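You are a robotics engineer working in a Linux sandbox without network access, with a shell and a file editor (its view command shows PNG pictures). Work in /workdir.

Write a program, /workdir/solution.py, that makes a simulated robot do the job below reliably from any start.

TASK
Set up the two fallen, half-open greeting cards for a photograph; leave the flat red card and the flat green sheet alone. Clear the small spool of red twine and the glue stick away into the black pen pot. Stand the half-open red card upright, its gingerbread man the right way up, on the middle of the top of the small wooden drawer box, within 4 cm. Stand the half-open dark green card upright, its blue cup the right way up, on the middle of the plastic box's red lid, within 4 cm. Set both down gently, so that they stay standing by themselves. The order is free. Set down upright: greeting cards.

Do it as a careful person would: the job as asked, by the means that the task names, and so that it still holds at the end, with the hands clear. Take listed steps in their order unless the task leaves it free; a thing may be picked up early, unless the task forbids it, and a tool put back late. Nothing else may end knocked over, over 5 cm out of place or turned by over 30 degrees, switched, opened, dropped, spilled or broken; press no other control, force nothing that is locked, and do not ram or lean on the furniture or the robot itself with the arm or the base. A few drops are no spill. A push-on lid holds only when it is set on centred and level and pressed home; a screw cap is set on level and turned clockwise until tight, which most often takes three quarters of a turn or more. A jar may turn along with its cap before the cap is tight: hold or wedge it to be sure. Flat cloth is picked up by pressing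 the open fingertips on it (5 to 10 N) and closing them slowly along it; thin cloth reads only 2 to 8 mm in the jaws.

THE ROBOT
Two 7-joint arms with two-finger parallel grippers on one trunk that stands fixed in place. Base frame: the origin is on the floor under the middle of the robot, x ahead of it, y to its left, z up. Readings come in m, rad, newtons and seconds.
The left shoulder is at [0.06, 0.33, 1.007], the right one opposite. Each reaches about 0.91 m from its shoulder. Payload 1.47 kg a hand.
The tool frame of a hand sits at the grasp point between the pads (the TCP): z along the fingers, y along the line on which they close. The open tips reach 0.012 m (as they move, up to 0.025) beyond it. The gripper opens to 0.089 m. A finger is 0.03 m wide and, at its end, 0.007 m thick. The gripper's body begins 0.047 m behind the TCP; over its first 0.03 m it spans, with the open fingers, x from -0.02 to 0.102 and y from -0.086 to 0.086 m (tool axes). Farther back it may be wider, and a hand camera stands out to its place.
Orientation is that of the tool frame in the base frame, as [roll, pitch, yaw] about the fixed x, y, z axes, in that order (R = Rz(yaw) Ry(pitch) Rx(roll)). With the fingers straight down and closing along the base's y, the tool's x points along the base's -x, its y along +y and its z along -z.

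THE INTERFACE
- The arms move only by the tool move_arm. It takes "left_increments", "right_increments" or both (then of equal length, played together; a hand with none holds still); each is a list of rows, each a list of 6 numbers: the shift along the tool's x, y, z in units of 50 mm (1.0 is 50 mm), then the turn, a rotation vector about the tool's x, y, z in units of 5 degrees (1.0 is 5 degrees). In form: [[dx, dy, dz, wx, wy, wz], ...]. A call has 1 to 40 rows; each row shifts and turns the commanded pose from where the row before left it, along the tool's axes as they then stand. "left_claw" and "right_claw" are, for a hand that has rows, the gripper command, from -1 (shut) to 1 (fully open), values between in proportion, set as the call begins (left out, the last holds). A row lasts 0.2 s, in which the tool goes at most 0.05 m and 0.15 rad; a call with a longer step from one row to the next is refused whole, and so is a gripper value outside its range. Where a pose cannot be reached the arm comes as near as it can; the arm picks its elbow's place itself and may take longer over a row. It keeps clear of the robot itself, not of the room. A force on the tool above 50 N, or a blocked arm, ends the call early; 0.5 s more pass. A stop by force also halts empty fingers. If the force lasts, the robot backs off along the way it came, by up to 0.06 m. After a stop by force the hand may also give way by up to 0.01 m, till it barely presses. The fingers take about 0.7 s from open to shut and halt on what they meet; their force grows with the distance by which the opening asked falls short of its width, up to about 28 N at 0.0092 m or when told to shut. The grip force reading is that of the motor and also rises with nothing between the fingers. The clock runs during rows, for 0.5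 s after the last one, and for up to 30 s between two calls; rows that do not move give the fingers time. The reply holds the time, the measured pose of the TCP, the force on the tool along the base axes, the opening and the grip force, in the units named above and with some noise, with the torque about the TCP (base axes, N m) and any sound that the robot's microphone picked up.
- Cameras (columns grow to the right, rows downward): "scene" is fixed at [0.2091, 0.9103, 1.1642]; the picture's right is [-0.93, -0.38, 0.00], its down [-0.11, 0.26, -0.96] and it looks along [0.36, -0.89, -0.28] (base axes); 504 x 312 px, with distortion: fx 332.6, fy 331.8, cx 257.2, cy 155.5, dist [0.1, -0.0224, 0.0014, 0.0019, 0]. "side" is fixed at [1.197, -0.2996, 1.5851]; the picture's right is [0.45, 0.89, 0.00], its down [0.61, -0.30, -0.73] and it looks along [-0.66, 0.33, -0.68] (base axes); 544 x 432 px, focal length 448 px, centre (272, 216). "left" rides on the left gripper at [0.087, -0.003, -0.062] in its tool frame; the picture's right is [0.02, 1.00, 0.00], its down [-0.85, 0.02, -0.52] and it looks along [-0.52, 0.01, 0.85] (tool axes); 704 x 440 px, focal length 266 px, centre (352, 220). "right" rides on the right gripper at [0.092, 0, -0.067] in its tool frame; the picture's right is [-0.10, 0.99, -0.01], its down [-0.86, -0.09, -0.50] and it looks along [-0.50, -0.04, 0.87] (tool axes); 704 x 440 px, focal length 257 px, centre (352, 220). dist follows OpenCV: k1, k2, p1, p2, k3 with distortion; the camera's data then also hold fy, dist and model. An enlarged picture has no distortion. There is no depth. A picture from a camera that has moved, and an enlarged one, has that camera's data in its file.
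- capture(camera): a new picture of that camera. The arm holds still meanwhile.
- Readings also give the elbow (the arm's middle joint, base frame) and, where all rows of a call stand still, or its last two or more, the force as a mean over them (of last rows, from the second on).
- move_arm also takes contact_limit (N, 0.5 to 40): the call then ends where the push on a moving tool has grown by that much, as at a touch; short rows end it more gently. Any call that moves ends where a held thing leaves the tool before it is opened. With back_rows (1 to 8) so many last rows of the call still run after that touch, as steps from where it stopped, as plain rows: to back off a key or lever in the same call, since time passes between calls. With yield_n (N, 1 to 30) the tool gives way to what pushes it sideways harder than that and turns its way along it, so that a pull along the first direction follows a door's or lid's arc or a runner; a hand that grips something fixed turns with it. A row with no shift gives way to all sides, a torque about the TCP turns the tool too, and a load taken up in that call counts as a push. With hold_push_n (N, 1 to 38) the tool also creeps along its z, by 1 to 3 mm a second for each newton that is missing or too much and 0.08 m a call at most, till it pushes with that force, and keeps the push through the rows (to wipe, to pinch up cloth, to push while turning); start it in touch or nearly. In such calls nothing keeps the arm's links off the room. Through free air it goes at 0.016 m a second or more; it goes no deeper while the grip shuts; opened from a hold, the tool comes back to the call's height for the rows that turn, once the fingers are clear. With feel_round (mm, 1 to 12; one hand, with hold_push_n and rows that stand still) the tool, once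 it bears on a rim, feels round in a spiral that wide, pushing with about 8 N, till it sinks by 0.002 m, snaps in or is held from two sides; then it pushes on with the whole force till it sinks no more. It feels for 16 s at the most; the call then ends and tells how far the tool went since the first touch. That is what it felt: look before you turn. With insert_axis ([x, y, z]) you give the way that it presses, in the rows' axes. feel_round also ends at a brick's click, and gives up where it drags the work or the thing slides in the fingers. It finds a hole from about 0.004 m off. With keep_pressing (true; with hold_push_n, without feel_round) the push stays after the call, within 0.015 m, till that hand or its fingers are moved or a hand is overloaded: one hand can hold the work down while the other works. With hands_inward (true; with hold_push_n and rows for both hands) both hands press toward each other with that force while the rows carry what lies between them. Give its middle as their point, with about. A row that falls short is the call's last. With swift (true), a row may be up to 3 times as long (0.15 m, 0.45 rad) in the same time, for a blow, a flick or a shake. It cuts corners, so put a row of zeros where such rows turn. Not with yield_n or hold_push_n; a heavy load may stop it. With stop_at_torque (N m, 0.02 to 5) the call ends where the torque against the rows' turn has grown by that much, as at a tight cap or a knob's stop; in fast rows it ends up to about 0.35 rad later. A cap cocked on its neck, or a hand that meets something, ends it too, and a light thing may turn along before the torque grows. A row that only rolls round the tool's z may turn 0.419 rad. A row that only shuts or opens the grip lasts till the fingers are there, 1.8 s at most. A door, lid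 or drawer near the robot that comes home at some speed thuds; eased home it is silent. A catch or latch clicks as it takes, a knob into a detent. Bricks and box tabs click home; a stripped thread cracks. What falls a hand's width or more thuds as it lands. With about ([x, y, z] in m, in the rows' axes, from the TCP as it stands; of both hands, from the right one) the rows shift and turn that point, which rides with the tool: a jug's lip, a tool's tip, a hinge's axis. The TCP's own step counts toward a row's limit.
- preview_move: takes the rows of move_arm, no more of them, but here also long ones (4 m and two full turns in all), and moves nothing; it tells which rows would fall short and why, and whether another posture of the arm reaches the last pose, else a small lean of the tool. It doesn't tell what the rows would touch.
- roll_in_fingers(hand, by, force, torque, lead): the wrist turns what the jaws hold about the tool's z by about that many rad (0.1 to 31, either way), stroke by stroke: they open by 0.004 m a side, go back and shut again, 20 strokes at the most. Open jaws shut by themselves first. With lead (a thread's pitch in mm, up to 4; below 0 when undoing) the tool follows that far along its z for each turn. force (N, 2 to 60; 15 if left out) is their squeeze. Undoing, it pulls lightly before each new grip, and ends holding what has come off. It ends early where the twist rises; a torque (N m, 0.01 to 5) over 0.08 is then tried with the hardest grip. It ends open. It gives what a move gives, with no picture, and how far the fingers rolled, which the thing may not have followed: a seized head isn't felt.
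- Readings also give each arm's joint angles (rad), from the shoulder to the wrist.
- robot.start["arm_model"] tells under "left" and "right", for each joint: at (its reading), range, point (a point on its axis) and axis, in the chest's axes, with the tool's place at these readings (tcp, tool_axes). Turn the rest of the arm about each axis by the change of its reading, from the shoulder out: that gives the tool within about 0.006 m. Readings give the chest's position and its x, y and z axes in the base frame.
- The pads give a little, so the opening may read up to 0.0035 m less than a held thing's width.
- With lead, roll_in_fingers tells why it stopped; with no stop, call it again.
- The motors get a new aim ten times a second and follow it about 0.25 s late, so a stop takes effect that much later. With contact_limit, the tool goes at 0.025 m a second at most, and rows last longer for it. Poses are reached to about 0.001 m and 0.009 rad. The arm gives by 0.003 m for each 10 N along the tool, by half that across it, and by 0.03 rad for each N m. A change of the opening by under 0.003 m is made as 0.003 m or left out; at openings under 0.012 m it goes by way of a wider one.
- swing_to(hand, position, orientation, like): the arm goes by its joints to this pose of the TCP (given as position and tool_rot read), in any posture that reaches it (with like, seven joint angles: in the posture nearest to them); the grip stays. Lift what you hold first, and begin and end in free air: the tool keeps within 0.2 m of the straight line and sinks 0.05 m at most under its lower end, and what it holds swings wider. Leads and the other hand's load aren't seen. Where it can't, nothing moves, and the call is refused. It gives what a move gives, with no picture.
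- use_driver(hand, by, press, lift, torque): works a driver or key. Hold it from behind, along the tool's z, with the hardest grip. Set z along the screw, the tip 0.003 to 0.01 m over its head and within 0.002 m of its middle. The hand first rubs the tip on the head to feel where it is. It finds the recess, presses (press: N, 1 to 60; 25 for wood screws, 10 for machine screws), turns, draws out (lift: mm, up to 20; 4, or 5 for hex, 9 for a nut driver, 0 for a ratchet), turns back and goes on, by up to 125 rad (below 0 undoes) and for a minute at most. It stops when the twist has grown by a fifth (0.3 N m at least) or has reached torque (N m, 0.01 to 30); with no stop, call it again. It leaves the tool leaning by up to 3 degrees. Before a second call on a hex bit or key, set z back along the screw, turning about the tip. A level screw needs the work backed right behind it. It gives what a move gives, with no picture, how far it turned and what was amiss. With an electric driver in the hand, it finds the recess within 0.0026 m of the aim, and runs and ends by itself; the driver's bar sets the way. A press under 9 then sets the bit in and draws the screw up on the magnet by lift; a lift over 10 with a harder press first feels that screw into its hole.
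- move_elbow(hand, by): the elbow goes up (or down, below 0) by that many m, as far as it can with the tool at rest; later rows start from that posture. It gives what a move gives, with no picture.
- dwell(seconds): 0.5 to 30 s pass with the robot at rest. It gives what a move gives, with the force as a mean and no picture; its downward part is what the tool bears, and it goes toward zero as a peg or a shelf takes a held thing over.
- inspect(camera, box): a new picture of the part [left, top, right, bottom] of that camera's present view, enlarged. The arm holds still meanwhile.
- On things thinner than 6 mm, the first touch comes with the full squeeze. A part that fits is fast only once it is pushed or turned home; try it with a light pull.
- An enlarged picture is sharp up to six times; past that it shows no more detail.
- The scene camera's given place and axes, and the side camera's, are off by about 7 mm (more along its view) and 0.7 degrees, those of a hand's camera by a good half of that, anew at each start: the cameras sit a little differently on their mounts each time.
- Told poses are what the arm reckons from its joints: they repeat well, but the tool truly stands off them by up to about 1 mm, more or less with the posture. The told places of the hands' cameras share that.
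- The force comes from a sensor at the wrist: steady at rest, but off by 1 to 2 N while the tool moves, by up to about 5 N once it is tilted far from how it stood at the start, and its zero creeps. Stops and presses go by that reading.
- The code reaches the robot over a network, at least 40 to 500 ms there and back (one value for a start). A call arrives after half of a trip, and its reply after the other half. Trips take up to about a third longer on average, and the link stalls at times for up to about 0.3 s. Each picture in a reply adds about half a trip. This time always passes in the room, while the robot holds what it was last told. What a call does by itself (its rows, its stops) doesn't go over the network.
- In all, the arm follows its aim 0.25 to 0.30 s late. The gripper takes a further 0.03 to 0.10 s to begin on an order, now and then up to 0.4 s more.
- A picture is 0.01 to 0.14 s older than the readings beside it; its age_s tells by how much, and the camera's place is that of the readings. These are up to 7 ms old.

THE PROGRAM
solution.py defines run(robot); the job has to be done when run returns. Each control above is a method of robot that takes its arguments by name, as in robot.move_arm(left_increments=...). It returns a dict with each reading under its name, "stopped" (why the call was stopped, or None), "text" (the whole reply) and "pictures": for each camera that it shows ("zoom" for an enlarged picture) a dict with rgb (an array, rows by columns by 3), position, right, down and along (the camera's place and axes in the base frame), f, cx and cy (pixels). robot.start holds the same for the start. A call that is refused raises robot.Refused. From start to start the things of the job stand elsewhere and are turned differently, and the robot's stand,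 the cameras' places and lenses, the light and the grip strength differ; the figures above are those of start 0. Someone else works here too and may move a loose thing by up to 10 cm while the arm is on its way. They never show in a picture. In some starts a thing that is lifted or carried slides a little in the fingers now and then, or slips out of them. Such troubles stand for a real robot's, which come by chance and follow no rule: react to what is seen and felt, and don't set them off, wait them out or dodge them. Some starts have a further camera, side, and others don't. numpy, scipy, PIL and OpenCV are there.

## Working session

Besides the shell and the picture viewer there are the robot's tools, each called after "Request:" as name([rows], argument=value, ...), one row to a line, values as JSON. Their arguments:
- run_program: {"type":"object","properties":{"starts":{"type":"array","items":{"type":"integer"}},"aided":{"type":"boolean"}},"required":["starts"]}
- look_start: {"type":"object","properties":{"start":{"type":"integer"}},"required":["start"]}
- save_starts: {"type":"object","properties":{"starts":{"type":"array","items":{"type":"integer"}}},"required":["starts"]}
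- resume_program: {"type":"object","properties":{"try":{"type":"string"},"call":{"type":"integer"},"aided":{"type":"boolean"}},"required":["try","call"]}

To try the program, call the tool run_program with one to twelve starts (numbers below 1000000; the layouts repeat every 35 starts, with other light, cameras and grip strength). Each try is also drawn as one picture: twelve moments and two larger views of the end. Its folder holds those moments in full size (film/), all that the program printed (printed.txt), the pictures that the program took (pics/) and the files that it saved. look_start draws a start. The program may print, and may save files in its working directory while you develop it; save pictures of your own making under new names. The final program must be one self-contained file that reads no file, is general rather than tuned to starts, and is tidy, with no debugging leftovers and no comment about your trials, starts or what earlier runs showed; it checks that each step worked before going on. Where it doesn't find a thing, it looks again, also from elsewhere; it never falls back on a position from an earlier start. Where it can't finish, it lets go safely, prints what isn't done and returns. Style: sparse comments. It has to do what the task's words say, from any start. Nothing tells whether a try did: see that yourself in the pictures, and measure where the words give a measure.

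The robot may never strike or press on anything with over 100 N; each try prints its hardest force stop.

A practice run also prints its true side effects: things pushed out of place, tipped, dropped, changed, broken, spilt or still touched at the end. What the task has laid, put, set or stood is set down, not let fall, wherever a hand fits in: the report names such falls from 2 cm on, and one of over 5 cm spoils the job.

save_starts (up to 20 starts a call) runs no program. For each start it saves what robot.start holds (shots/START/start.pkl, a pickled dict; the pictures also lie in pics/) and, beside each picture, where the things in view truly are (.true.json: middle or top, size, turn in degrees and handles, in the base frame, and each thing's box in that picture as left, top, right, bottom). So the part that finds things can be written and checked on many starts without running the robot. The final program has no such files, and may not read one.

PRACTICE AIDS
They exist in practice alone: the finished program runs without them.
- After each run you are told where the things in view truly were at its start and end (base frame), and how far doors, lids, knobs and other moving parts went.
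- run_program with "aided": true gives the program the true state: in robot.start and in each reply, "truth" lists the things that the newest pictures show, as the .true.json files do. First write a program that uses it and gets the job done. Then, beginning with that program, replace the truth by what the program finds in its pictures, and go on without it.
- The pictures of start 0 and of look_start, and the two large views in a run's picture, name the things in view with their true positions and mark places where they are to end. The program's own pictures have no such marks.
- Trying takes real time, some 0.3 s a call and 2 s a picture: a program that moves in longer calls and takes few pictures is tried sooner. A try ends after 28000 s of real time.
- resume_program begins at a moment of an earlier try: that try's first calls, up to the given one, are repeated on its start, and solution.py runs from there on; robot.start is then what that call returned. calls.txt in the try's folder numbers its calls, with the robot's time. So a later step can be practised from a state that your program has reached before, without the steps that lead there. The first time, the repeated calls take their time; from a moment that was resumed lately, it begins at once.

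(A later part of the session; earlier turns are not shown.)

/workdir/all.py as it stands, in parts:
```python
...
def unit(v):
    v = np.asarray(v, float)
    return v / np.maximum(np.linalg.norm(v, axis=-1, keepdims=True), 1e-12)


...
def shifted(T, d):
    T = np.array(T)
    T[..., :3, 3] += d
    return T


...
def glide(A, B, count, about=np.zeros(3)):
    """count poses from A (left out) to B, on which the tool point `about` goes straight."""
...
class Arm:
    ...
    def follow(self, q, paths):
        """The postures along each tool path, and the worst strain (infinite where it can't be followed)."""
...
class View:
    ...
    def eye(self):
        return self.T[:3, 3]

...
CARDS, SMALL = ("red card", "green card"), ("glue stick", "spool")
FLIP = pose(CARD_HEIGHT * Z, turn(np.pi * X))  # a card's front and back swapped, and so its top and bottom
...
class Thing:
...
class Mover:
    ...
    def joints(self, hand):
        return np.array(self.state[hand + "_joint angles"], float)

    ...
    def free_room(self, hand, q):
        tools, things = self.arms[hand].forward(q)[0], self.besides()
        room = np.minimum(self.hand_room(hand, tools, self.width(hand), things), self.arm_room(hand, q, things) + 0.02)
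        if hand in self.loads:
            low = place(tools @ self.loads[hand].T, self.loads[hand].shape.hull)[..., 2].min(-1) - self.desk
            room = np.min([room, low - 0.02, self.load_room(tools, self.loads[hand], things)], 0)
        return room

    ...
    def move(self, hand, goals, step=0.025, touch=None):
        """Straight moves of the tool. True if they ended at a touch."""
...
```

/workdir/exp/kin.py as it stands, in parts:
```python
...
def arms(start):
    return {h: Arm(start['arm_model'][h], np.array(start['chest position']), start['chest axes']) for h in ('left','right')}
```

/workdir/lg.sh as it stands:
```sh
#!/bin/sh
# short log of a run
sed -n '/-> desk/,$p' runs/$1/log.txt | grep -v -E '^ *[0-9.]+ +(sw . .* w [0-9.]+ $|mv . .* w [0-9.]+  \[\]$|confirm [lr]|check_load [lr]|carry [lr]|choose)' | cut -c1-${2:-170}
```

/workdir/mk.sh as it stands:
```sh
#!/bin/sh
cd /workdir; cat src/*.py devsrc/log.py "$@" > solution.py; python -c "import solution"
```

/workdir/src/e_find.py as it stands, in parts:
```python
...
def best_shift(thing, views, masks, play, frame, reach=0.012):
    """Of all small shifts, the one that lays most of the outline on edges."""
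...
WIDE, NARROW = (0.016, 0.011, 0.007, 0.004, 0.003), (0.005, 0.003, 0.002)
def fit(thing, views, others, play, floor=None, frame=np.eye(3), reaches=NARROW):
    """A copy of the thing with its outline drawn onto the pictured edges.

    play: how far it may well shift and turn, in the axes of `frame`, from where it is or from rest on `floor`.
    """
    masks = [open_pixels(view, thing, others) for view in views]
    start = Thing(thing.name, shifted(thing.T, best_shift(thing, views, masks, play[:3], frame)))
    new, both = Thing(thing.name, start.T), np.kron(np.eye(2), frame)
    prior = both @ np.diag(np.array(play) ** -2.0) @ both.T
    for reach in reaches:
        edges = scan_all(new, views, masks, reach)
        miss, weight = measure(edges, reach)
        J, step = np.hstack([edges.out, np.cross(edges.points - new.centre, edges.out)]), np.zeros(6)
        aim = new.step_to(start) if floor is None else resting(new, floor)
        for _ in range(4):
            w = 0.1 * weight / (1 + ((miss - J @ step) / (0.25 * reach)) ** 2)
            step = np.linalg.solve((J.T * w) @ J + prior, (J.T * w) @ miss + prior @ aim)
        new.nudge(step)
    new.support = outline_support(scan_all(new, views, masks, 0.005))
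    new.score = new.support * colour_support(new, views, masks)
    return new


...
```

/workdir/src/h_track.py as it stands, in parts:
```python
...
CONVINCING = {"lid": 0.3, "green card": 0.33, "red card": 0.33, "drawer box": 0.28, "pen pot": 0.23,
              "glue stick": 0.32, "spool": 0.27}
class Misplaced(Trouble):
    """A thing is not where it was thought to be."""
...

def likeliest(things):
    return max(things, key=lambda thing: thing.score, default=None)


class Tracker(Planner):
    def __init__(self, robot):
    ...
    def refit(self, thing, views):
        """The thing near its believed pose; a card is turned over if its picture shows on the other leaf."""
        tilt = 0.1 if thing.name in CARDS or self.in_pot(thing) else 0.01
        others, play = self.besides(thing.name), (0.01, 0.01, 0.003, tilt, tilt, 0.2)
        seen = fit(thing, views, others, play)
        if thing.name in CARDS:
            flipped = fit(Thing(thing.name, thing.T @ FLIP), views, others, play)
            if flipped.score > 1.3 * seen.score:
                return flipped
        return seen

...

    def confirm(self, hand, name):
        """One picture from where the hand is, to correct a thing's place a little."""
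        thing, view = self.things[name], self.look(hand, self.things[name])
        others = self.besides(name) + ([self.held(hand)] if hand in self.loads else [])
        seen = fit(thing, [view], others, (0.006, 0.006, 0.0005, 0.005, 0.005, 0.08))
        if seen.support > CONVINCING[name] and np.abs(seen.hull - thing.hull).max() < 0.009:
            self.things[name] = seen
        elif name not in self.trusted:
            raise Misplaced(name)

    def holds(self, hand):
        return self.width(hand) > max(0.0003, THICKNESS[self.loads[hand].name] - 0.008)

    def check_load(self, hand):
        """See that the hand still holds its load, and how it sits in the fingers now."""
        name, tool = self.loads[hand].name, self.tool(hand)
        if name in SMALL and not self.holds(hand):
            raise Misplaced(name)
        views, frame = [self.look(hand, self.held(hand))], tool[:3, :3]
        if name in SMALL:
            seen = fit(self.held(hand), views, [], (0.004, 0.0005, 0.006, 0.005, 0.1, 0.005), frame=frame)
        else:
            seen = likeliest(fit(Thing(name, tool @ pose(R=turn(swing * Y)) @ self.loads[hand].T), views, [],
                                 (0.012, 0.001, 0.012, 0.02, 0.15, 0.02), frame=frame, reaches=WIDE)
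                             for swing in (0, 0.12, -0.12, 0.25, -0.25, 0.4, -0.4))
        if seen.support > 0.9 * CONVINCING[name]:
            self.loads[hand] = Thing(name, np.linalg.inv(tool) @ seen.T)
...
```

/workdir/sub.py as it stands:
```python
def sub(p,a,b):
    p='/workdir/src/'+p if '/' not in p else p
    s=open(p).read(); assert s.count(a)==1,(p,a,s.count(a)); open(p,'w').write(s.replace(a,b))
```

View /workdir/v/a.png

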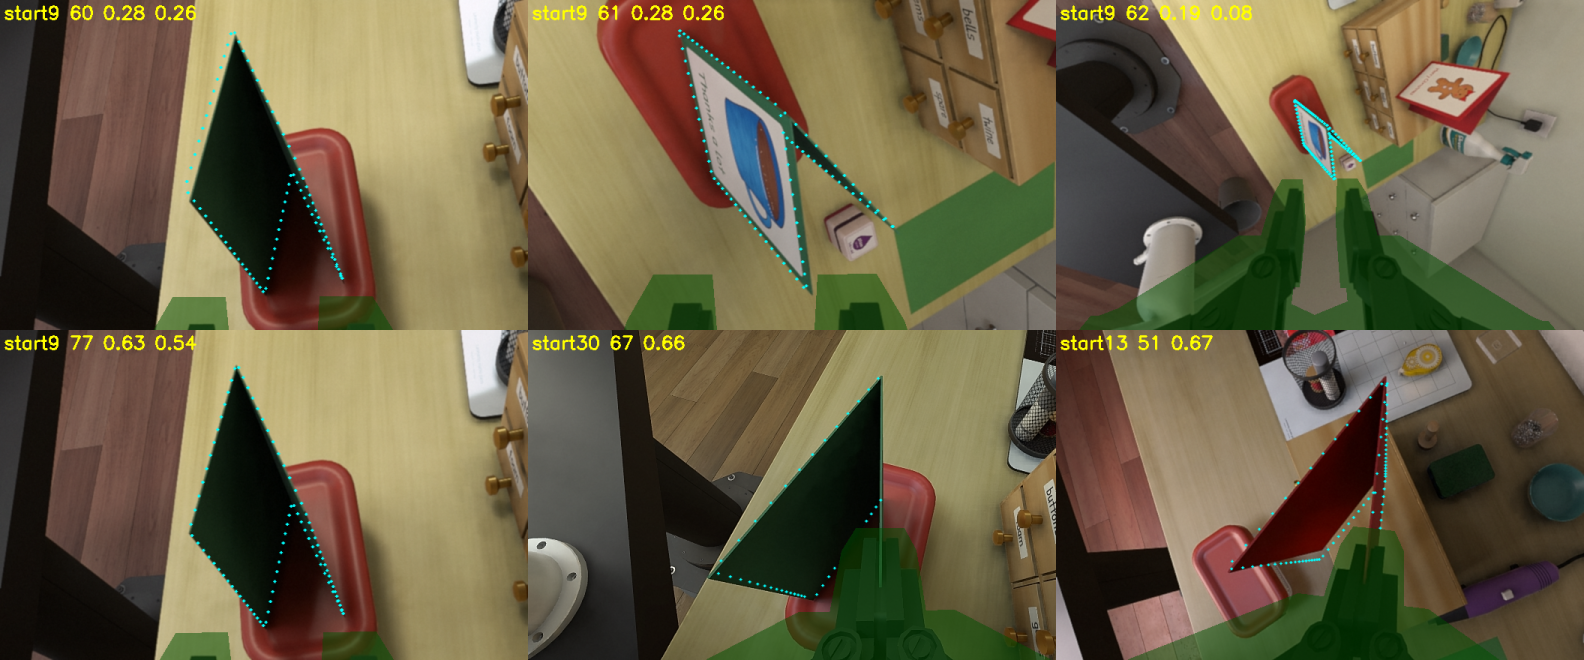

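```bash
cd /workdir && python - <<'E'
from sub import sub
p='e_find.py'
sub(p,'''    start = Thing(thing.name, shifted(thing.T, best_shift(thing, views, masks, play[:3], frame)))
    new, both = Thing(thing.name, start.T), np.kron(np.eye(2), frame)
    prior = both @ np.diag(np.array(play) ** -2.0) @ both.T
    for reach in reaches:
''','''    shift, both = best_shift(thing, views, masks, play[:3], frame), np.kron(np.eye(2), frame)
    prior = both @ np.diag(np.array(play) ** -2.0) @ both.T
    starts = [thing] + [Thing(thing.name, shifted(thing.T, shift))] * int(np.linalg.norm(shift) > 0.002)
    return likeliest(settle(start, views, masks, prior, floor, reaches) for start in starts)


def likeliest(things):
    return max(things, key=lambda thing: thing.score, default=None)


def settle(start, views, masks, prior, floor, reaches):
    new = Thing(start.name, start.T)
    for reach in reaches:
''')
p='h_track.py'
sub(p,'''def likeliest(things):
    return max(things, key=lambda thing: thing.score, default=None)


''','')
sub(p,'''        seen = fit(thing, views, others, play)
        if thing.name in CARDS:
            flipped = fit(Thing(thing.name, thing.T @ FLIP), views, others, play)
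''','''        seen = fit(thing, views, others, play)
        if thing.name in CARDS:
            seen = likeliest([seen, fit(thing, views, others, play, reaches=WIDE)])
            flipped = fit(Thing(thing.name, seen.T @ FLIP), views, others, play)
''')
sub(p,'''    def confirm(self, hand, name):
        """One picture from where the hand is, to correct a thing's place a little."""
''','''    def sees(self, hand, name):
        """One picture from where the hand is, to correct a thing's place a little."""
''')
sub(p,'''        if seen.support > CONVINCING[name] and np.abs(seen.hull - thing.hull).max() < 0.009:
            self.things[name] = seen
        elif name not in self.trusted:
            raise Misplaced(name)
''','''        if seen.support > CONVINCING[name] and np.abs(seen.hull - thing.hull).max() < 0.009:
            self.things[name] = seen
        return self.things[name] is seen

    def sees_past_load(self, hand, name):
        if hand not in self.loads:
            return False
        here = self.commanded[hand]
        path = glide(here, shifted(here, 0.09 * unit(-here[:3, 0] * (1, 1, 0))), 4)
        (track,), (strain,) = self.arms[hand].follow(self.joints(hand)[None], path[None])
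        if np.isinf(strain) or self.free_room(hand, track).min() < 0.02:
            return False
        self.move(hand, path[-1:])
        seen = self.sees(hand, name)
        self.move(hand, [here])
        return seen

    def confirm(self, hand, name):
        if not (self.sees(hand, name) or self.sees_past_load(hand, name) or name in self.trusted):
            raise Misplaced(name)
''')
E
./mk.sh; timeout 250 python bench.py 021_start5 021_start9 021_start13 021_start19 021_start26 021_start30 | cut -c1-150
```

```text
drawer box all    n 12 sup 0.34 0.34 0.38 | false 0.18 0.20 0.21 || score 0.34 0.34 0.38 | false 0.18 0.20 0.21 || err 0.98 1.15 1.54 ('start5', 77)
drawer box one    n 12 sup 0.46 0.48 0.59 | false 0.18 0.27 0.32 || score 0.28 0.31 0.59 | false 0.17 0.27 0.32 || err 1.32 8.92 9.91 ('start19', 47)
drawer box two    n 12 sup 0.37 0.40 0.50 | false 0.22 0.25 0.25 || score 0.37 0.40 0.50 | false 0.22 0.25 0.25 || err 1.29 2.22 2.39 ('start5', 18)
glue stick held   n 24 sup 0.32 0.39 0.49 | false - || score 0.21 0.26 0.41 | false - || err 0.87 1.75 2.27 ('start13', 29)
glue stick one    n 36 sup 0.45 0.51 0.63 | false 0.19 0.24 0.26 || score 0.40 0.43 0.57 | false 0.11 0.14 0.20 || err 0.72 1.34 1.56 ('start26', 28)
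glue stick two    n 24 sup 0.34 0.52 0.65 | false 0.23 0.34 0.37 || score 0.29 0.43 0.53 | false 0.17 0.22 0.25 || err 1.36 3.39 9.66 ('start26', 22)
green card all    n 12 sup 0.34 0.35 0.41 | false 0.06 0.06 0.06 || score 0.33 0.34 0.41 | false 0.02 0.03 0.03 || err 0.39 0.83 1.07 ('start5', 77)
green card held   n 72 sup 0.07 0.31 0.56 | false - || score 0.07 0.30 0.56 | false - || err 1.60 2.89 5.22 ('start30', 64)
green card one    n 36 sup 0.53 0.58 0.67 | false 0.18 0.24 0.24 || score 0.31 0.51 0.67 | false 0.17 0.23 0.24 || err 0.37 1.80 2.93 ('start9', 54)
green card three  n  2 sup 0.25 0.25 0.26 | false 0.08 0.08 0.08 || score 0.16 0.16 0.16 | false 0.02 0.02 0.02 || err 1.06 1.49 1.59 ('start9', 62)
green card two    n 26 sup 0.24 0.57 0.68 | false 0.10 0.15 0.18 || score 0.24 0.57 0.68 | false 0.10 0.13 0.16 || err 0.30 2.91 5.58 ('start9', 77)
lid        all    n 12 sup 0.43 0.43 0.46 | false 0.07 0.12 0.15 || score 0.43 0.43 0.46 | false 0.07 0.12 0.15 || err 1.24 2.25 2.38 ('start9', 79)
lid        one    n 18 sup 0.54 0.55 0.59 | false 0.08 0.24 0.29 || score 0.54 0.55 0.59 | false 0.07 0.19 0.29 || err 0.71 2.11 2.89 ('start19', 57)
lid        two    n 12 sup 0.35 0.44 0.46 | false 0.14 0.20 0.21 || score 0.35 0.44 0.46 | false 0.14 0.20 0.21 || err 0.85 3.37 5.01 ('start19', 12)
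pen pot    all    n 12 sup 0.39 0.40 0.45 | false 0.11 0.12 0.12 || score 0.38 0.40 0.44 | false 0.05 0.06 0.06 || err 1.12 2.49 2.54 ('start5', 77)
pen pot    one    n 26 sup 0.00 0.00 0.37 | false 0.12 0.15 0.16 || score 0.00 0.00 0.33 | false 0.09 0.11 0.12 || err 1.62 2.88 9.09 ('start26', 39)
pen pot    three  n  2 sup 0.48 0.48 0.48 | false 0.08 0.08 0.08 || score 0.48 0.48 0.48 | false 0.02 0.02 0.02 || err 0.78 0.79 0.80 ('start26', 41)
pen pot    two    n 14 sup 0.29 0.34 0.44 | false 0.13 0.16 0.19 || score 0.28 0.34 0.42 | false 0.11 0.14 0.18 || err 0.96 1.35 2.50 ('start5', 20)
red card   all    n 12 sup 0.34 0.34 0.49 | false 0.11 0.12 0.13 || score 0.34 0.34 0.49 | false 0.08 0.10 0.11 || err 0.34 0.87 1.80 ('start13', 67)
red card   held   n 48 sup 0.22 0.39 0.70 | false - || score 0.22 0.39 0.70 | false - || err 1.33 2.57 4.47 ('start13', 51)
red card   one    n 36 sup 0.44 0.63 0.76 | false 0.16 0.26 0.30 || score 0.38 0.60 0.76 | false 0.16 0.25 0.30 || err 0.18 1.56 1.93 ('start5', 44)
red card   three  n  0 sup - | false 0.03 0.03 0.03 || score - | false 0.01 0.01 0.01 || err - 
red card   two    n 26 sup 0.56 0.69 0.79 | false 0.12 0.13 0.14 || score 0.56 0.69 0.79 | false 0.10 0.12 0.13 || err 0.15 0.94 1.79 ('start5', 50)
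spool      held   n 28 sup 0.21 0.37 0.51 | false - || score 0.20 0.26 0.46 | false - || err 1.39 2.09 2.95 ('start30', 37)
spool      one    n 36 sup 0.45 0.46 0.53 | false 0.16 0.25 0.28 || score 0.27 0.31 0.41 | false 0.06 0.08 0.09 || err 0.77 1.18 1.61 ('start9', 34)
spool      three  n  2 sup 0.24 0.24 0.25 | false 0.15 0.16 0.16 || score 0.24 0.24 0.25 | false 0.04 0.10 0.12 || err 1.53 1.55 1.55 ('start26', 50)
spool      two    n 26 sup 0.16 0.49 0.60 | false 0.18 0.23 0.23 || score 0.06 0.45 0.58 | false 0.02 0.06 0.09 || err 1.30 3.60 5.65 ('start26', 48)
32.38610625267029
```

Request:
run_program(starts=[26,10,14,17,23,28,31,33], aided=true)

```text
start 26: the program ran to its end; ended at 394 s after 203 calls; force stops 0; side effects: none; picture: runs/022_start26/film.png
truly, at the start (base frame, m): twine spool middle [0.663, 0.044, 0.781], turned -97.0 degrees; pen pot middle [0.823, 0.07, 0.821], turned 174.0 degrees; glue stick middle [0.554, 0.3, 0.814], turned -9.0 degrees; gingerbread greeting card middle [0.547, 0.024, 0.794], turned -73.0 degrees; small drawer box middle [0.787, -0.2, 0.829], turned -97.0 degrees; cocoa thank-you card middle [0.505, -0.42, 0.794], turned -72.0 degrees; lid middle [0.545, -0.177, 0.825], turned -79.0 degrees; scrap box middle [0.545, -0.177, 0.796], turned -79.0 degrees
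truly, at the end (base frame, m): twine spool middle [0.842, 0.064, 0.792], turned -157.0 degrees; pen pot middle [0.823, 0.07, 0.821], turned 174.0 degrees; glue stick middle [0.807, 0.077, 0.824], turned -25.0 degrees; gingerbread greeting card middle [0.778, -0.207, 0.967], turned 82.0 degrees; small drawer box middle [0.787, -0.2, 0.829], turned -97.0 degrees; cocoa thank-you card middle [0.557, -0.181, 0.904], turned -94.0 degrees; lid middle [0.545, -0.177, 0.825], turned -79.0 degrees
truly, parts that move: buttons drawer slides from 0 (shut) to 95 (open) mm: 0 at the start, 0 to 0 on the way, 0 at the end; bells drawer slides from 0 (shut) to 95 (open) mm: 0 at the start, 0 to 0 on the way, 0 at the end; foam drawer slides from 0 (shut) to 95 (open) mm: 0 at the start, 0 to 0 on the way, 0 at the end; gems drawer slides from 0 (shut) to 95 (open) mm: 0 at the start, 0 to 0 on the way, 0 at the end; twine drawer slides from 0 (shut) to 95 (open) mm: 0 at the start, 0 to 0 on the way, 0 at the end; spare drawer slides from 0 (shut) to 95 (open) mm: 0 at the start, 0 to 0 on the way, 0 at the end; pull tab slides from 0 (shut) to 12 (open) mm: 0 at the start, 0 to 0 on the way, 0 at the end; blending foam slides from 0 (shut) to 5 (open) mm: -0 at the start, -0 to -0 on the way, -0 at the end
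All done.

start 10: the program ran to its end; ended at 373 s after 233 calls; force stops 0; side effects: none; picture: runs/022_start10/film.png
truly, at the start (base frame, m): twine spool middle [0.604, 0.13, 0.776], turned -92.0 degrees; pen pot middle [0.719, 0.107, 0.816], turned -160.0 degrees; glue stick middle [0.574, 0.31, 0.809], turned 137.0 degrees; gingerbread greeting card middle [0.491, 0.099, 0.788], turned -68.0 degrees; small drawer box middle [0.748, -0.11, 0.824], turned -88.0 degrees; cocoa thank-you card middle [0.487, -0.347, 0.788], turned -67.0 degrees; lid middle [0.517, -0.088, 0.819], turned -95.0 degrees; scrap box middle [0.517, -0.088, 0.79], turned -95.0 degrees; ink pad lid middle [0.59, -0.31, 0.791], turned -92.0 degrees; ink pad middle [0.59, -0.31, 0.787], turned -92.0 degrees; ink pad lid middle [0.59, -0.31, 0.773], turned -92.0 degrees
truly, at the end (base frame, m): twine spool middle [0.728, 0.097, 0.787], turned -113.0 degrees; pen pot middle [0.719, 0.107, 0.816], turned -160.0 degrees; glue stick middle [0.696, 0.113, 0.819], turned 126.0 degrees; gingerbread greeting card middle [0.752, -0.121, 0.962], turned -149.0 degrees; small drawer box middle [0.748, -0.11, 0.824], turned -88.0 degrees; cocoa thank-you card middle [0.528, -0.098, 0.898], turned -111.0 degrees; lid middle [0.517, -0.088, 0.82], turned -95.0 degrees
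truly, parts that move: pull tab slides from 0 (shut) to 12 (open) mm: 0 at the start, 0 to 0 on the way, 0 at the end; buttons drawer slides from 0 (shut) to 95 (open) mm: 0 at the start, 0 to 0 on the way, 0 at the end; bells drawer slides from 0 (shut) to 95 (open) mm: 0 at the start, 0 to 0 on the way, 0 at the end; foam drawer slides from 0 (shut) to 95 (open) mm: 0 at the start, 0 to 0 on the way, 0 at the end; twine drawer slides from 0 (shut) to 95 (open) mm: 0 at the start, 0 to 0 on the way, 0 at the end; gems drawer slides from 0 (shut) to 95 (open) mm: 0 at the start, 0 to 0 on the way, 0 at the end; spare drawer slides from 0 (shut) to 95 (open) mm: 0 at the start, 0 to 0 on the way, 0 at the end; glass cleaner spray trigger turns from 0 (shut) to 20 (open) degrees: -0 at the start, -0 to -0 on the way, -0 at the end
Trying again: the red card isn't where it should be
All done.

start 14: the program ran to its end; ended at 332 s after 211 calls; force stops 0; side effects: none; picture: runs/022_start14/film.png
truly, at the start (base frame, m): twine spool middle [0.607, 0.166, 0.776], turned -88.0 degrees; pen pot middle [0.73, 0.18, 0.815], turned 140.0 degrees; glue stick middle [0.5, 0.236, 0.808], turned -143.0 degrees; gingerbread greeting card middle [0.496, 0.129, 0.788], turned -65.0 degrees; small drawer box middle [0.766, -0.066, 0.824], turned -78.0 degrees; cocoa thank-you card middle [0.521, -0.317, 0.788], turned -63.0 degrees; lid middle [0.537, -0.08, 0.819], turned -83.0 degrees
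truly, at the end (base frame, m): twine spool middle [0.743, 0.173, 0.786], turned -150.0 degrees; pen pot middle [0.73, 0.179, 0.815], turned 140.0 degrees; glue stick middle [0.708, 0.184, 0.819], turned -152.0 degrees; gingerbread greeting card middle [0.755, -0.073, 0.962], turned 146.0 degrees; small drawer box middle [0.766, -0.066, 0.824], turned -78.0 degrees; cocoa thank-you card middle [0.549, -0.087, 0.898], turned -98.0 degrees; lid middle [0.537, -0.08, 0.819], turned -83.0 degrees
truly, parts that move: pull tab slides from 0 (shut) to 12 (open) mm: 0 at the start, 0 to 0 on the way, 0 at the end; buttons drawer slides from 0 (shut) to 95 (open) mm: 0 at the start, 0 to 0 on the way, 0 at the end; bells drawer slides from 0 (shut) to 95 (open) mm: 0 at the start, 0 to 0 on the way, 0 at the end; foam drawer slides from 0 (shut) to 95 (open) mm: 0 at the start, 0 to 0 on the way, 0 at the end; twine drawer slides from 0 (shut) to 95 (open) mm: 0 at the start, 0 to 0 on the way, 0 at the end; gems drawer slides from 0 (shut) to 95 (open) mm: 0 at the start, 0 to 0 on the way, 0 at the end; spare drawer slides from 0 (shut) to 95 (open) mm: 0 at the start, 0 to 0 on the way, 0 at the end; blending foam slides from 0 (shut) to 5 (open) mm: -0 at the start, -0 to -0 on the way, -0 at the end
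Trying again: the red card isn't where it should be
All done.

start 17: the program ran to its end; ended at 411 s after 251 calls; force stops 0; side effects: none; picture: runs/022_start17/film.png
truly, at the start (base frame, m): twine spool middle [0.619, 0.126, 0.785], turned -89.0 degrees; pen pot middle [0.825, 0.176, 0.825], turned -4.0 degrees; glue stick middle [0.497, 0.263, 0.818], turned 76.0 degrees; gingerbread greeting card middle [0.507, 0.092, 0.797], turned -66.0 degrees; small drawer box middle [0.777, -0.105, 0.833], turned -88.0 degrees; cocoa thank-you card middle [0.52, -0.354, 0.797], turned -65.0 degrees; lid middle [0.536, -0.108, 0.829], turned -78.0 degrees
truly, at the end (base frame, m): twine spool middle [0.842, 0.186, 0.796], turned -93.0 degrees; pen pot middle [0.825, 0.176, 0.825], turned -4.0 degrees; glue stick middle [0.815, 0.17, 0.828], turned 10.0 degrees; gingerbread greeting card middle [0.781, -0.115, 0.971], turned -148.0 degrees; small drawer box middle [0.777, -0.105, 0.833], turned -88.0 degrees; cocoa thank-you card middle [0.548, -0.112, 0.907], turned -94.0 degrees; lid middle [0.536, -0.108, 0.829], turned -78.0 degrees
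truly, parts that move: pull tab slides from 0 (shut) to 12 (open) mm: 0 at the start, 0 to 0 on the way, 0 at the end; buttons drawer slides from 0 (shut) to 95 (open) mm: 0 at the start, 0 to 0 on the way, 0 at the end; bells drawer slides from 0 (shut) to 95 (open) mm: 0 at the start, 0 to 0 on the way, 0 at the end; foam drawer slides from 0 (shut) to 95 (open) mm: 0 at the start, 0 to 0 on the way, 0 at the end; twine drawer slides from 0 (shut) to 95 (open) mm: 0 at the start, 0 to 0 on the way, 0 at the end; gems drawer slides from 0 (shut) to 95 (open) mm: 0 at the start, 0 to 0 on the way, 0 at the end; spare drawer slides from 0 (shut) to 95 (open) mm: 0 at the start, 0 to 0 on the way, 0 at the end; heat tool switch slides from 0 (shut) to 8 (open) mm: 0 at the start, 0 to 0 on the way, 0 at the end
Trying again: the spool doesn't go into the pot
Trying again: the spool doesn't go into the pot
Trying again: the spool doesn't go into the pot
Trying again: the spool doesn't go into the pot
Trying again: the spool can't be set down
All done.

start 23: the program ran to its end; ended at 337 s after 200 calls; force stops 0; side effects: none; picture: runs/022_start23/film.png
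truly, at the start (base frame, m): twine spool middle [0.573, 0.191, 0.778], turned -87.0 degrees; pen pot middle [0.739, 0.201, 0.818], turned -71.0 degrees; glue stick middle [0.435, 0.346, 0.811], turned -162.0 degrees; gingerbread greeting card middle [0.463, 0.151, 0.79], turned -64.0 degrees; small drawer box middle [0.739, -0.032, 0.826], turned -84.0 degrees; cocoa thank-you card middle [0.496, -0.294, 0.79], turned -62.0 degrees; lid middle [0.513, -0.055, 0.822], turned -71.0 degrees; scrap box middle [0.513, -0.055, 0.792], turned -71.0 degrees; ink pad lid middle [0.596, -0.249, 0.794], turned -87.0 degrees; ink pad middle [0.596, -0.249, 0.789], turned -87.0 degrees; ink pad lid middle [0.596, -0.249, 0.775], turned -87.0 degrees; ink pad middle [0.596, -0.249, 0.77], turned -87.0 degrees
truly, at the end (base frame, m): twine spool middle [0.752, 0.197, 0.789], turned -129.0 degrees; pen pot middle [0.74, 0.201, 0.818], turned -71.0 degrees; glue stick middle [0.717, 0.204, 0.821], turned -174.0 degrees; gingerbread greeting card middle [0.73, -0.044, 0.964], turned 155.0 degrees; small drawer box middle [0.739, -0.032, 0.826], turned -84.0 degrees; cocoa thank-you card middle [0.526, -0.058, 0.9], turned -87.0 degrees; lid middle [0.513, -0.055, 0.822], turned -71.0 degrees
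truly, parts that move: pull tab slides from 0 (shut) to 12 (open) mm: 0 at the start, 0 to 0 on the way, 0 at the end; buttons drawer slides from 0 (shut) to 95 (open) mm: 0 at the start, 0 to 0 on the way, 0 at the end; bells drawer slides from 0 (shut) to 95 (open) mm: 0 at the start, 0 to 0 on the way, 0 at the end; twine drawer slides from 0 (shut) to 95 (open) mm: 0 at the start, 0 to 0 on the way, 0 at the end; foam drawer slides from 0 (shut) to 95 (open) mm: 0 at the start, 0 to 0 on the way, 0 at the end; gems drawer slides from 0 (shut) to 95 (open) mm: 0 at the start, 0 to 0 on the way, 0 at the end; spare drawer slides from 0 (shut) to 95 (open) mm: 0 at the start, 0 to 0 on the way, 0 at the end; blending foam slides from 0 (shut) to 5 (open) mm: -0 at the start, -0 to -0 on the way, -0 at the end
All done.

start 28: the program ran to its end; ended at 343 s after 210 calls; force stops 0; side effects: none; picture: runs/022_start28/film.png
truly, at the start (base frame, m): twine spool middle [0.609, 0.075, 0.768], turned -91.0 degrees; pen pot middle [0.713, 0.068, 0.807], turned -88.0 degrees; glue stick middle [0.606, 0.264, 0.8], turned -44.0 degrees; gingerbread greeting card middle [0.496, 0.044, 0.78], turned -68.0 degrees; small drawer box middle [0.749, -0.157, 0.816], turned -90.0 degrees; cocoa thank-you card middle [0.495, -0.402, 0.78], turned -67.0 degrees; lid middle [0.525, -0.16, 0.811], turned -85.0 degrees; scrap box middle [0.525, -0.16, 0.782], turned -85.0 degrees
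truly, at the end (base frame, m): twine spool middle [0.709, 0.051, 0.778], turned -96.0 degrees; pen pot middle [0.713, 0.068, 0.807], turned -88.0 degrees; glue stick middle [0.694, 0.079, 0.811], turned -66.0 degrees; gingerbread greeting card middle [0.736, -0.162, 0.954], turned 119.0 degrees; small drawer box middle [0.749, -0.157, 0.816], turned -90.0 degrees; cocoa thank-you card middle [0.535, -0.168, 0.89], turned -100.0 degrees; lid middle [0.525, -0.16, 0.811], turned -85.0 degrees
truly, parts that move: pull tab slides from 0 (shut) to 12 (open) mm: 0 at the start, 0 to 0 on the way, 0 at the end; buttons drawer slides from 0 (shut) to 95 (open) mm: 0 at the start, 0 to 0 on the way, 0 at the end; bells drawer slides from 0 (shut) to 95 (open) mm: 0 at the start, 0 to 0 on the way, 0 at the end; foam drawer slides from 0 (shut) to 95 (open) mm: 0 at the start, 0 to 0 on the way, 0 at the end; gems drawer slides from 0 (shut) to 95 (open) mm: 0 at the start, 0 to 0 on the way, 0 at the end; twine drawer slides from 0 (shut) to 95 (open) mm: 0 at the start, 0 to 0 on the way, 0 at the end; spare drawer slides from 0 (shut) to 95 (open) mm: 0 at the start, 0 to 0 on the way, 0 at the end; blending foam slides from 0 (shut) to 5 (open) mm: -0 at the start, -0 to -0 on the way, -0 at the end
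All done.

start 31: the program ran to its end; ended at 619 s after 320 calls; force stops 0; side effects: none; picture: runs/022_start31/film.png
truly, at the start (base frame, m): twine spool middle [0.599, 0.039, 0.778], turned -93.0 degrees; pen pot middle [0.787, 0.033, 0.818], turned 93.0 degrees; glue stick middle [0.589, 0.36, 0.811], turned 70.0 degrees; gingerbread greeting card middle [0.485, 0.012, 0.791], turned -70.0 degrees; small drawer box middle [0.736, -0.205, 0.826], turned -84.0 degrees; cocoa thank-you card middle [0.47, -0.434, 0.791], turned -68.0 degrees; lid middle [0.513, -0.173, 0.822], turned -74.0 degrees; scrap box middle [0.513, -0.173, 0.793], turned -74.0 degrees; ink pad lid middle [0.574, -0.4, 0.794], turned -93.0 degrees
truly, at the end (base frame, m): twine spool middle [0.78, 0.035, 0.886], turned 4.0 degrees; pen pot middle [0.787, 0.033, 0.818], turned 93.0 degrees; glue stick middle [0.779, 0.036, 0.821], turned 50.0 degrees; gingerbread greeting card middle [0.739, -0.218, 0.964], turned -161.0 degrees; small drawer box middle [0.736, -0.205, 0.826], turned -84.0 degrees; cocoa thank-you card middle [0.527, -0.176, 0.901], turned -91.0 degrees; lid middle [0.513, -0.173, 0.822], turned -74.0 degrees
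truly, parts that move: pull tab slides from 0 (shut) to 12 (open) mm: 0 at the start, 0 to 0 on the way, 0 at the end; buttons drawer slides from 0 (shut) to 95 (open) mm: 0 at the start, 0 to 0 on the way, 0 at the end; bells drawer slides from 0 (shut) to 95 (open) mm: 0 at the start, 0 to 0 on the way, 0 at the end; foam drawer slides from 0 (shut) to 95 (open) mm: 0 at the start, 0 to 0 on the way, 0 at the end; gems drawer slides from 0 (shut) to 95 (open) mm: 0 at the start, 0 to 0 on the way, 0 at the end; twine drawer slides from 0 (shut) to 95 (open) mm: 0 at the start, 0 to 0 on the way, 0 at the end; spare drawer slides from 0 (shut) to 95 (open) mm: 0 at the start, 0 to 0 on the way, 0 at the end; blending foam slides from 0 (shut) to 5 (open) mm: -0 at the start, -0 to -0 on the way, -0 at the end
Trying again: the spool doesn't go into the pot
Trying again: the spool doesn't go into the pot
Trying again: the spool doesn't go into the pot
Trying again: the spool doesn't go into the pot
Trying again: the spool can't be set down
Trying again: the spool doesn't go into the pot
Trying again: the spool doesn't go into the pot
Trying again: the spool doesn't go into the pot
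Trying again: the spool doesn't go into the pot
Trying again: the spool can't be set down
Trying again: the spool doesn't go into the pot
All done.

start 33: the program ran to its end; ended at 382 s after 237 calls; force stops 0; side effects: none; picture: runs/022_start33/film.png
truly, at the start (base frame, m): twine spool middle [0.602, 0.082, 0.778], turned -96.0 degrees; pen pot middle [0.807, 0.072, 0.818], turned 71.0 degrees; glue stick middle [0.406, 0.068, 0.811], turned -133.0 degrees; gingerbread greeting card middle [0.498, 0.065, 0.791], turned -79.0 degrees; small drawer box middle [0.717, -0.162, 0.826], turned -96.0 degrees; cocoa thank-you card middle [0.444, -0.382, 0.791], turned -72.0 degrees; lid middle [0.51, -0.132, 0.822], turned -107.0 degrees; scrap box middle [0.51, -0.132, 0.793], turned -107.0 degrees
truly, at the end (base frame, m): twine spool middle [0.818, 0.067, 0.789], turned -1.0 degrees; pen pot middle [0.806, 0.073, 0.818], turned 72.0 degrees; glue stick middle [0.794, 0.082, 0.821], turned -41.0 degrees; gingerbread greeting card middle [0.721, -0.175, 0.964], turned -156.0 degrees; small drawer box middle [0.717, -0.162, 0.826], turned -96.0 degrees; cocoa thank-you card middle [0.52, -0.142, 0.9], turned -123.0 degrees; lid middle [0.51, -0.132, 0.822], turned -107.0 degrees
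truly, parts that move: pull tab slides from 0 (shut) to 12 (open) mm: 0 at the start, 0 to 0 on the way, 0 at the end; buttons drawer slides from 0 (shut) to 95 (open) mm: 0 at the start, 0 to 0 on the way, 0 at the end; bells drawer slides from 0 (shut) to 95 (open) mm: 0 at the start, 0 to 0 on the way, 0 at the end; foam drawer slides from 0 (shut) to 95 (open) mm: 0 at the start, 0 to 0 on the way, 0 at the end; gems drawer slides from 0 (shut) to 95 (open) mm: 0 at the start, 0 to 0 on the way, 0 at the end; twine drawer slides from 0 (shut) to 95 (open) mm: 0 at the start, 0 to 0 on the way, 0 at the end; spare drawer slides from 0 (shut) to 95 (open) mm: 0 at the start, 0 to 0 on the way, 0 at the end; glass cleaner spray trigger turns from 0 (shut) to 20 (open) degrees: -0 at the start, -0 to -0 on the way, -0 at the end
Trying again: the hand touched something on its way to the green card
All done.
```

```bash
cd /workdir && ./lg.sh 022_start31 | sed -n '/plan glue/,/plan red/p' | grep -v -E "locate|take " | cut -c1-150 | awk 'NR<42 || NR>92'; echo; ./lg.sh 022_start33 | grep -B5 -A6 "take TROUBLE" | cut -c1-150
```

```text
 137.3 plan glue stick
 137.3  -> left 1.1 tilt 27 steeper 0 cpu 1.3
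 146.3   fit glue stick [30] 0.55/0.50 step [0.2, 0.1, -0.0] [0.0, 0.0, 0.0] err [0.4, -0.2, -0.3] 0
 150.5   fit glue stick [31] 0.63/0.58 step [0.2, 0.3, -0.0] [-0.0, 0.0, 0.0] err [0.5, 0.2, -0.4] 0
 154.0   fit glue stick [32] 0.68/0.62 step [-0.1, 0.1, -0.0] [0.0, 0.0, 0.0] err [0.4, 0.3, -0.4] 0
 161.0   fit glue stick [33] 0.45/0.40 step [0.5, -0.0, -0.4] [0.0, 1.0, -0.0] err [-0.4, 0.2, -1.0] 1
 164.4   fit glue stick [34] 0.55/0.21 step [0.3, -0.1, -0.3] [-0.3, -0.7, 0.0] err [0.2, -0.2, -1.4] 4
 164.4   fit pen pot [35] 0.37/0.37 step [1.2, 1.0, 0.0] [0.0, -0.0, 0.0] err [1.3, -0.2, -1.2] 0
 164.4 put_in left
 180.5 review glue stick
 184.4   fit glue stick [36, 37] 0.76/0.67 step [1.3, -0.9, 0.1] [-0.0, 0.1, -0.0] err [1.3, -0.0, -0.6] 0
 184.4 plan spool
 184.4  -> left 3.0 tilt 13 steeper 0 cpu 2.4
 192.3   fit spool [38] 0.50/0.30 step [1.1, 1.2, -0.0] [-0.0, 0.0, 0.0] err [1.1, 0.5, -0.2] 0
 196.5   fit spool [39] 0.52/0.31 step [0.4, -0.1, -0.0] [-0.0, 0.0, -0.0] err [1.6, 0.4, -0.2] 0
 199.9   fit spool [40] 0.47/0.45 step [0.1, 0.1, -0.0] [-0.0, -0.0, -0.0] err [1.7, 0.5, -0.3] 0
 206.9   fit spool [41] 0.48/0.36 step [0.2, 0.1, -0.1] [-0.3, 0.5, -0.0] err [0.5, 1.4, -2.1] 0
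 209.6   fit spool [42] 0.60/0.60 step [-0.1, -0.0, 0.2] [-0.1, 0.8, -0.0] err [1.1, 0.4, -1.2] 14
 209.6   fit pen pot [43] 0.49/0.46 step [0.1, 0.2, 0.0] [0.0, -0.0, -0.0] err [1.4, -0.0, -1.2] 0
 209.6 put_in left
 212.1    mv l 33  2.5 [766.3, 34.2, 909.7] F [-0.5, -0.5, 0.3] w 0.0317 stopped in row 32 (left hand): the force on the tool changed by as much as wa
 219.3 put_in TROUBLE the spool doesn't go into the pot
 221.3   fit spool [44] 0.60/0.60 step [0.0, -0.0, 0.1] [-0.1, 0.9, 0.0] err [0.8, 0.3, -1.0] 13
 221.3   fit spool [45] 0.61/0.61 step [-0.2, -0.1, -0.0] [-0.2, 1.2, 0.0] err [0.5, 0.2, -1.0] 13
 221.3   fit pen pot [46] 0.46/0.44 step [0.2, 0.3, 0.0] [-0.0, -0.0, -0.0] err [1.6, 0.2, -1.2] 0
 221.3 put_in left
 224.5    mv l 33  2.5 [766.4, 34.7, 909.7] F [-0.1, -0.4, 0.4] w 0.0317 stopped in row 31 (left hand): the force on the tool changed by as much as wa
 231.6 put_in TROUBLE the spool doesn't go into the pot
 234.3   fit spool [47] 0.63/0.63 step [-0.3, -0.1, 0.0] [-0.1, 0.6, -0.0] err [1.4, 0.9, -1.2] 13
 234.3   fit spool [48] 0.60/0.36 step [-0.1, -0.1, -0.1] [-0.1, 0.5, -0.0] err [1.3, 0.8, -1.3] 13
 234.3   fit pen pot [49] 0.47/0.45 step [0.1, -0.2, 0.0] [0.0, -0.0, -0.0] err [1.7, 0.1, -1.2] 0
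 234.3 put_in left
 238.4    mv l 33  2.5 [765.9, 34.0, 909.5] F [-0.1, -0.5, 0.2] w 0.0317 stopped in row 32 (left hand): the force on the tool changed by as much as wa
 245.6 put_in TROUBLE the spool doesn't go into the pot
 248.3   fit spool [50] 0.61/0.36 step [0.0, -0.0, -0.3] [-0.1, 0.5, 0.0] err [0.8, 1.1, -1.2] 13
 248.3   fit spool [51] 0.61/0.36 step [-0.1, -0.0, -0.2] [-0.0, 0.3, 0.0] err [0.7, 1.0, -1.4] 13
 248.3   fit pen pot [52] 0.47/0.45 step [-0.1, 0.1, 0.0] [-0.0, -0.0, -0.0] err [1.6, 0.2, -1.2] 0
 248.3 put_in left
 251.6    mv l 33  2.5 [767.6, 35.6, 909.5] F [0.0, -0.7, 0.7] w 0.0317 stopped in row 31 (left hand): the force on the tool changed by as much as was
 258.6 put_in TROUBLE the spool doesn't go into the pot
 260.5   fit spool [53] 0.62/0.37 step [-0.4, -0.1, 0.4] [-0.0, 0.2, 0.0] err [0.2, 0.6, -3.1] 12
 420.2   fit pen pot [82] 0.37/0.35 step [-0.2, -0.3, 0.0] [-0.0, -0.0, -0.0] err [0.5, -0.7, -1.1] 0
 420.2 put_in left
 423.5    mv l 33  2.5 [774.2, 44.4, 909.3] F [-0.7, -0.8, -0.1] w 0.0317 stopped in row 31 (left hand): the force on the tool changed by as much as w
 436.6 review spool
 440.6   fit spool [83, 84] 0.07/0.02 step [0.7, -1.1, -0.0] [0.0, 0.1, -0.0] err [1.2, 0.0, -98.1] 0
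 451.3   fit spool [85, 86, 87] 0.02/0.01 step [-0.0, -0.0, 0.0] [-0.0, 0.0, 0.0] err [0.5, 1.1, -98.1] 0
 451.3 search spool
 451.3  -> spo 0.09 [0.73 0.18 0.78] spo 0.02 [0.94 0.02 0.78] spo 0.01 [0.78 0.04 0.79] cpu 0.0
 451.3 plan red card

 260.0 plan green card
 260.0  -> right 1.4 tilt 60 steeper 0 cpu 0.7
 260.0 take green card
 266.6   fit green card [60] 0.75/0.75 step [-1.0, -0.4, 0.0] [0.0, -0.0, 0.2] err [-1.7, 3.2, -14.4] 90
 266.6    mv r 14  4 [397.1, -473.9, 845.8] F [1.0, 1.1, -0.5] w 0.0239 stopped in row 14 (right hand): the force on the tool changed by as much as wa
 270.4 take TROUBLE the hand touched something on its way to the green card
 271.6 review green card
 275.9   fit green card [61, 62] 0.03/0.00 step [4.0, -8.5, -3.5] [0.1, -0.0, 0.6] err [-5.7, 85.7, -17.9] 90
 275.9   fit green card [61, 62] 0.05/0.01 step [4.2, -16.9, -3.7] [2.5, 0.5, -0.2] err [-5.6, 77.3, -18.1] 90
 275.9   fit green card [61, 62] 0.05/0.01 step [-0.2, -0.3, 0.0] [0.0, -0.2, 0.1] err [-5.8, 77.0, -18.1] 90
 275.9 locate green card
 284.8   fit green card [63, 64, 65] 0.04/0.00 step [2.5, -9.9, -5.2] [-0.0, -0.0, 0.2] err [-7.2, 84.4, -19.6] 90
```

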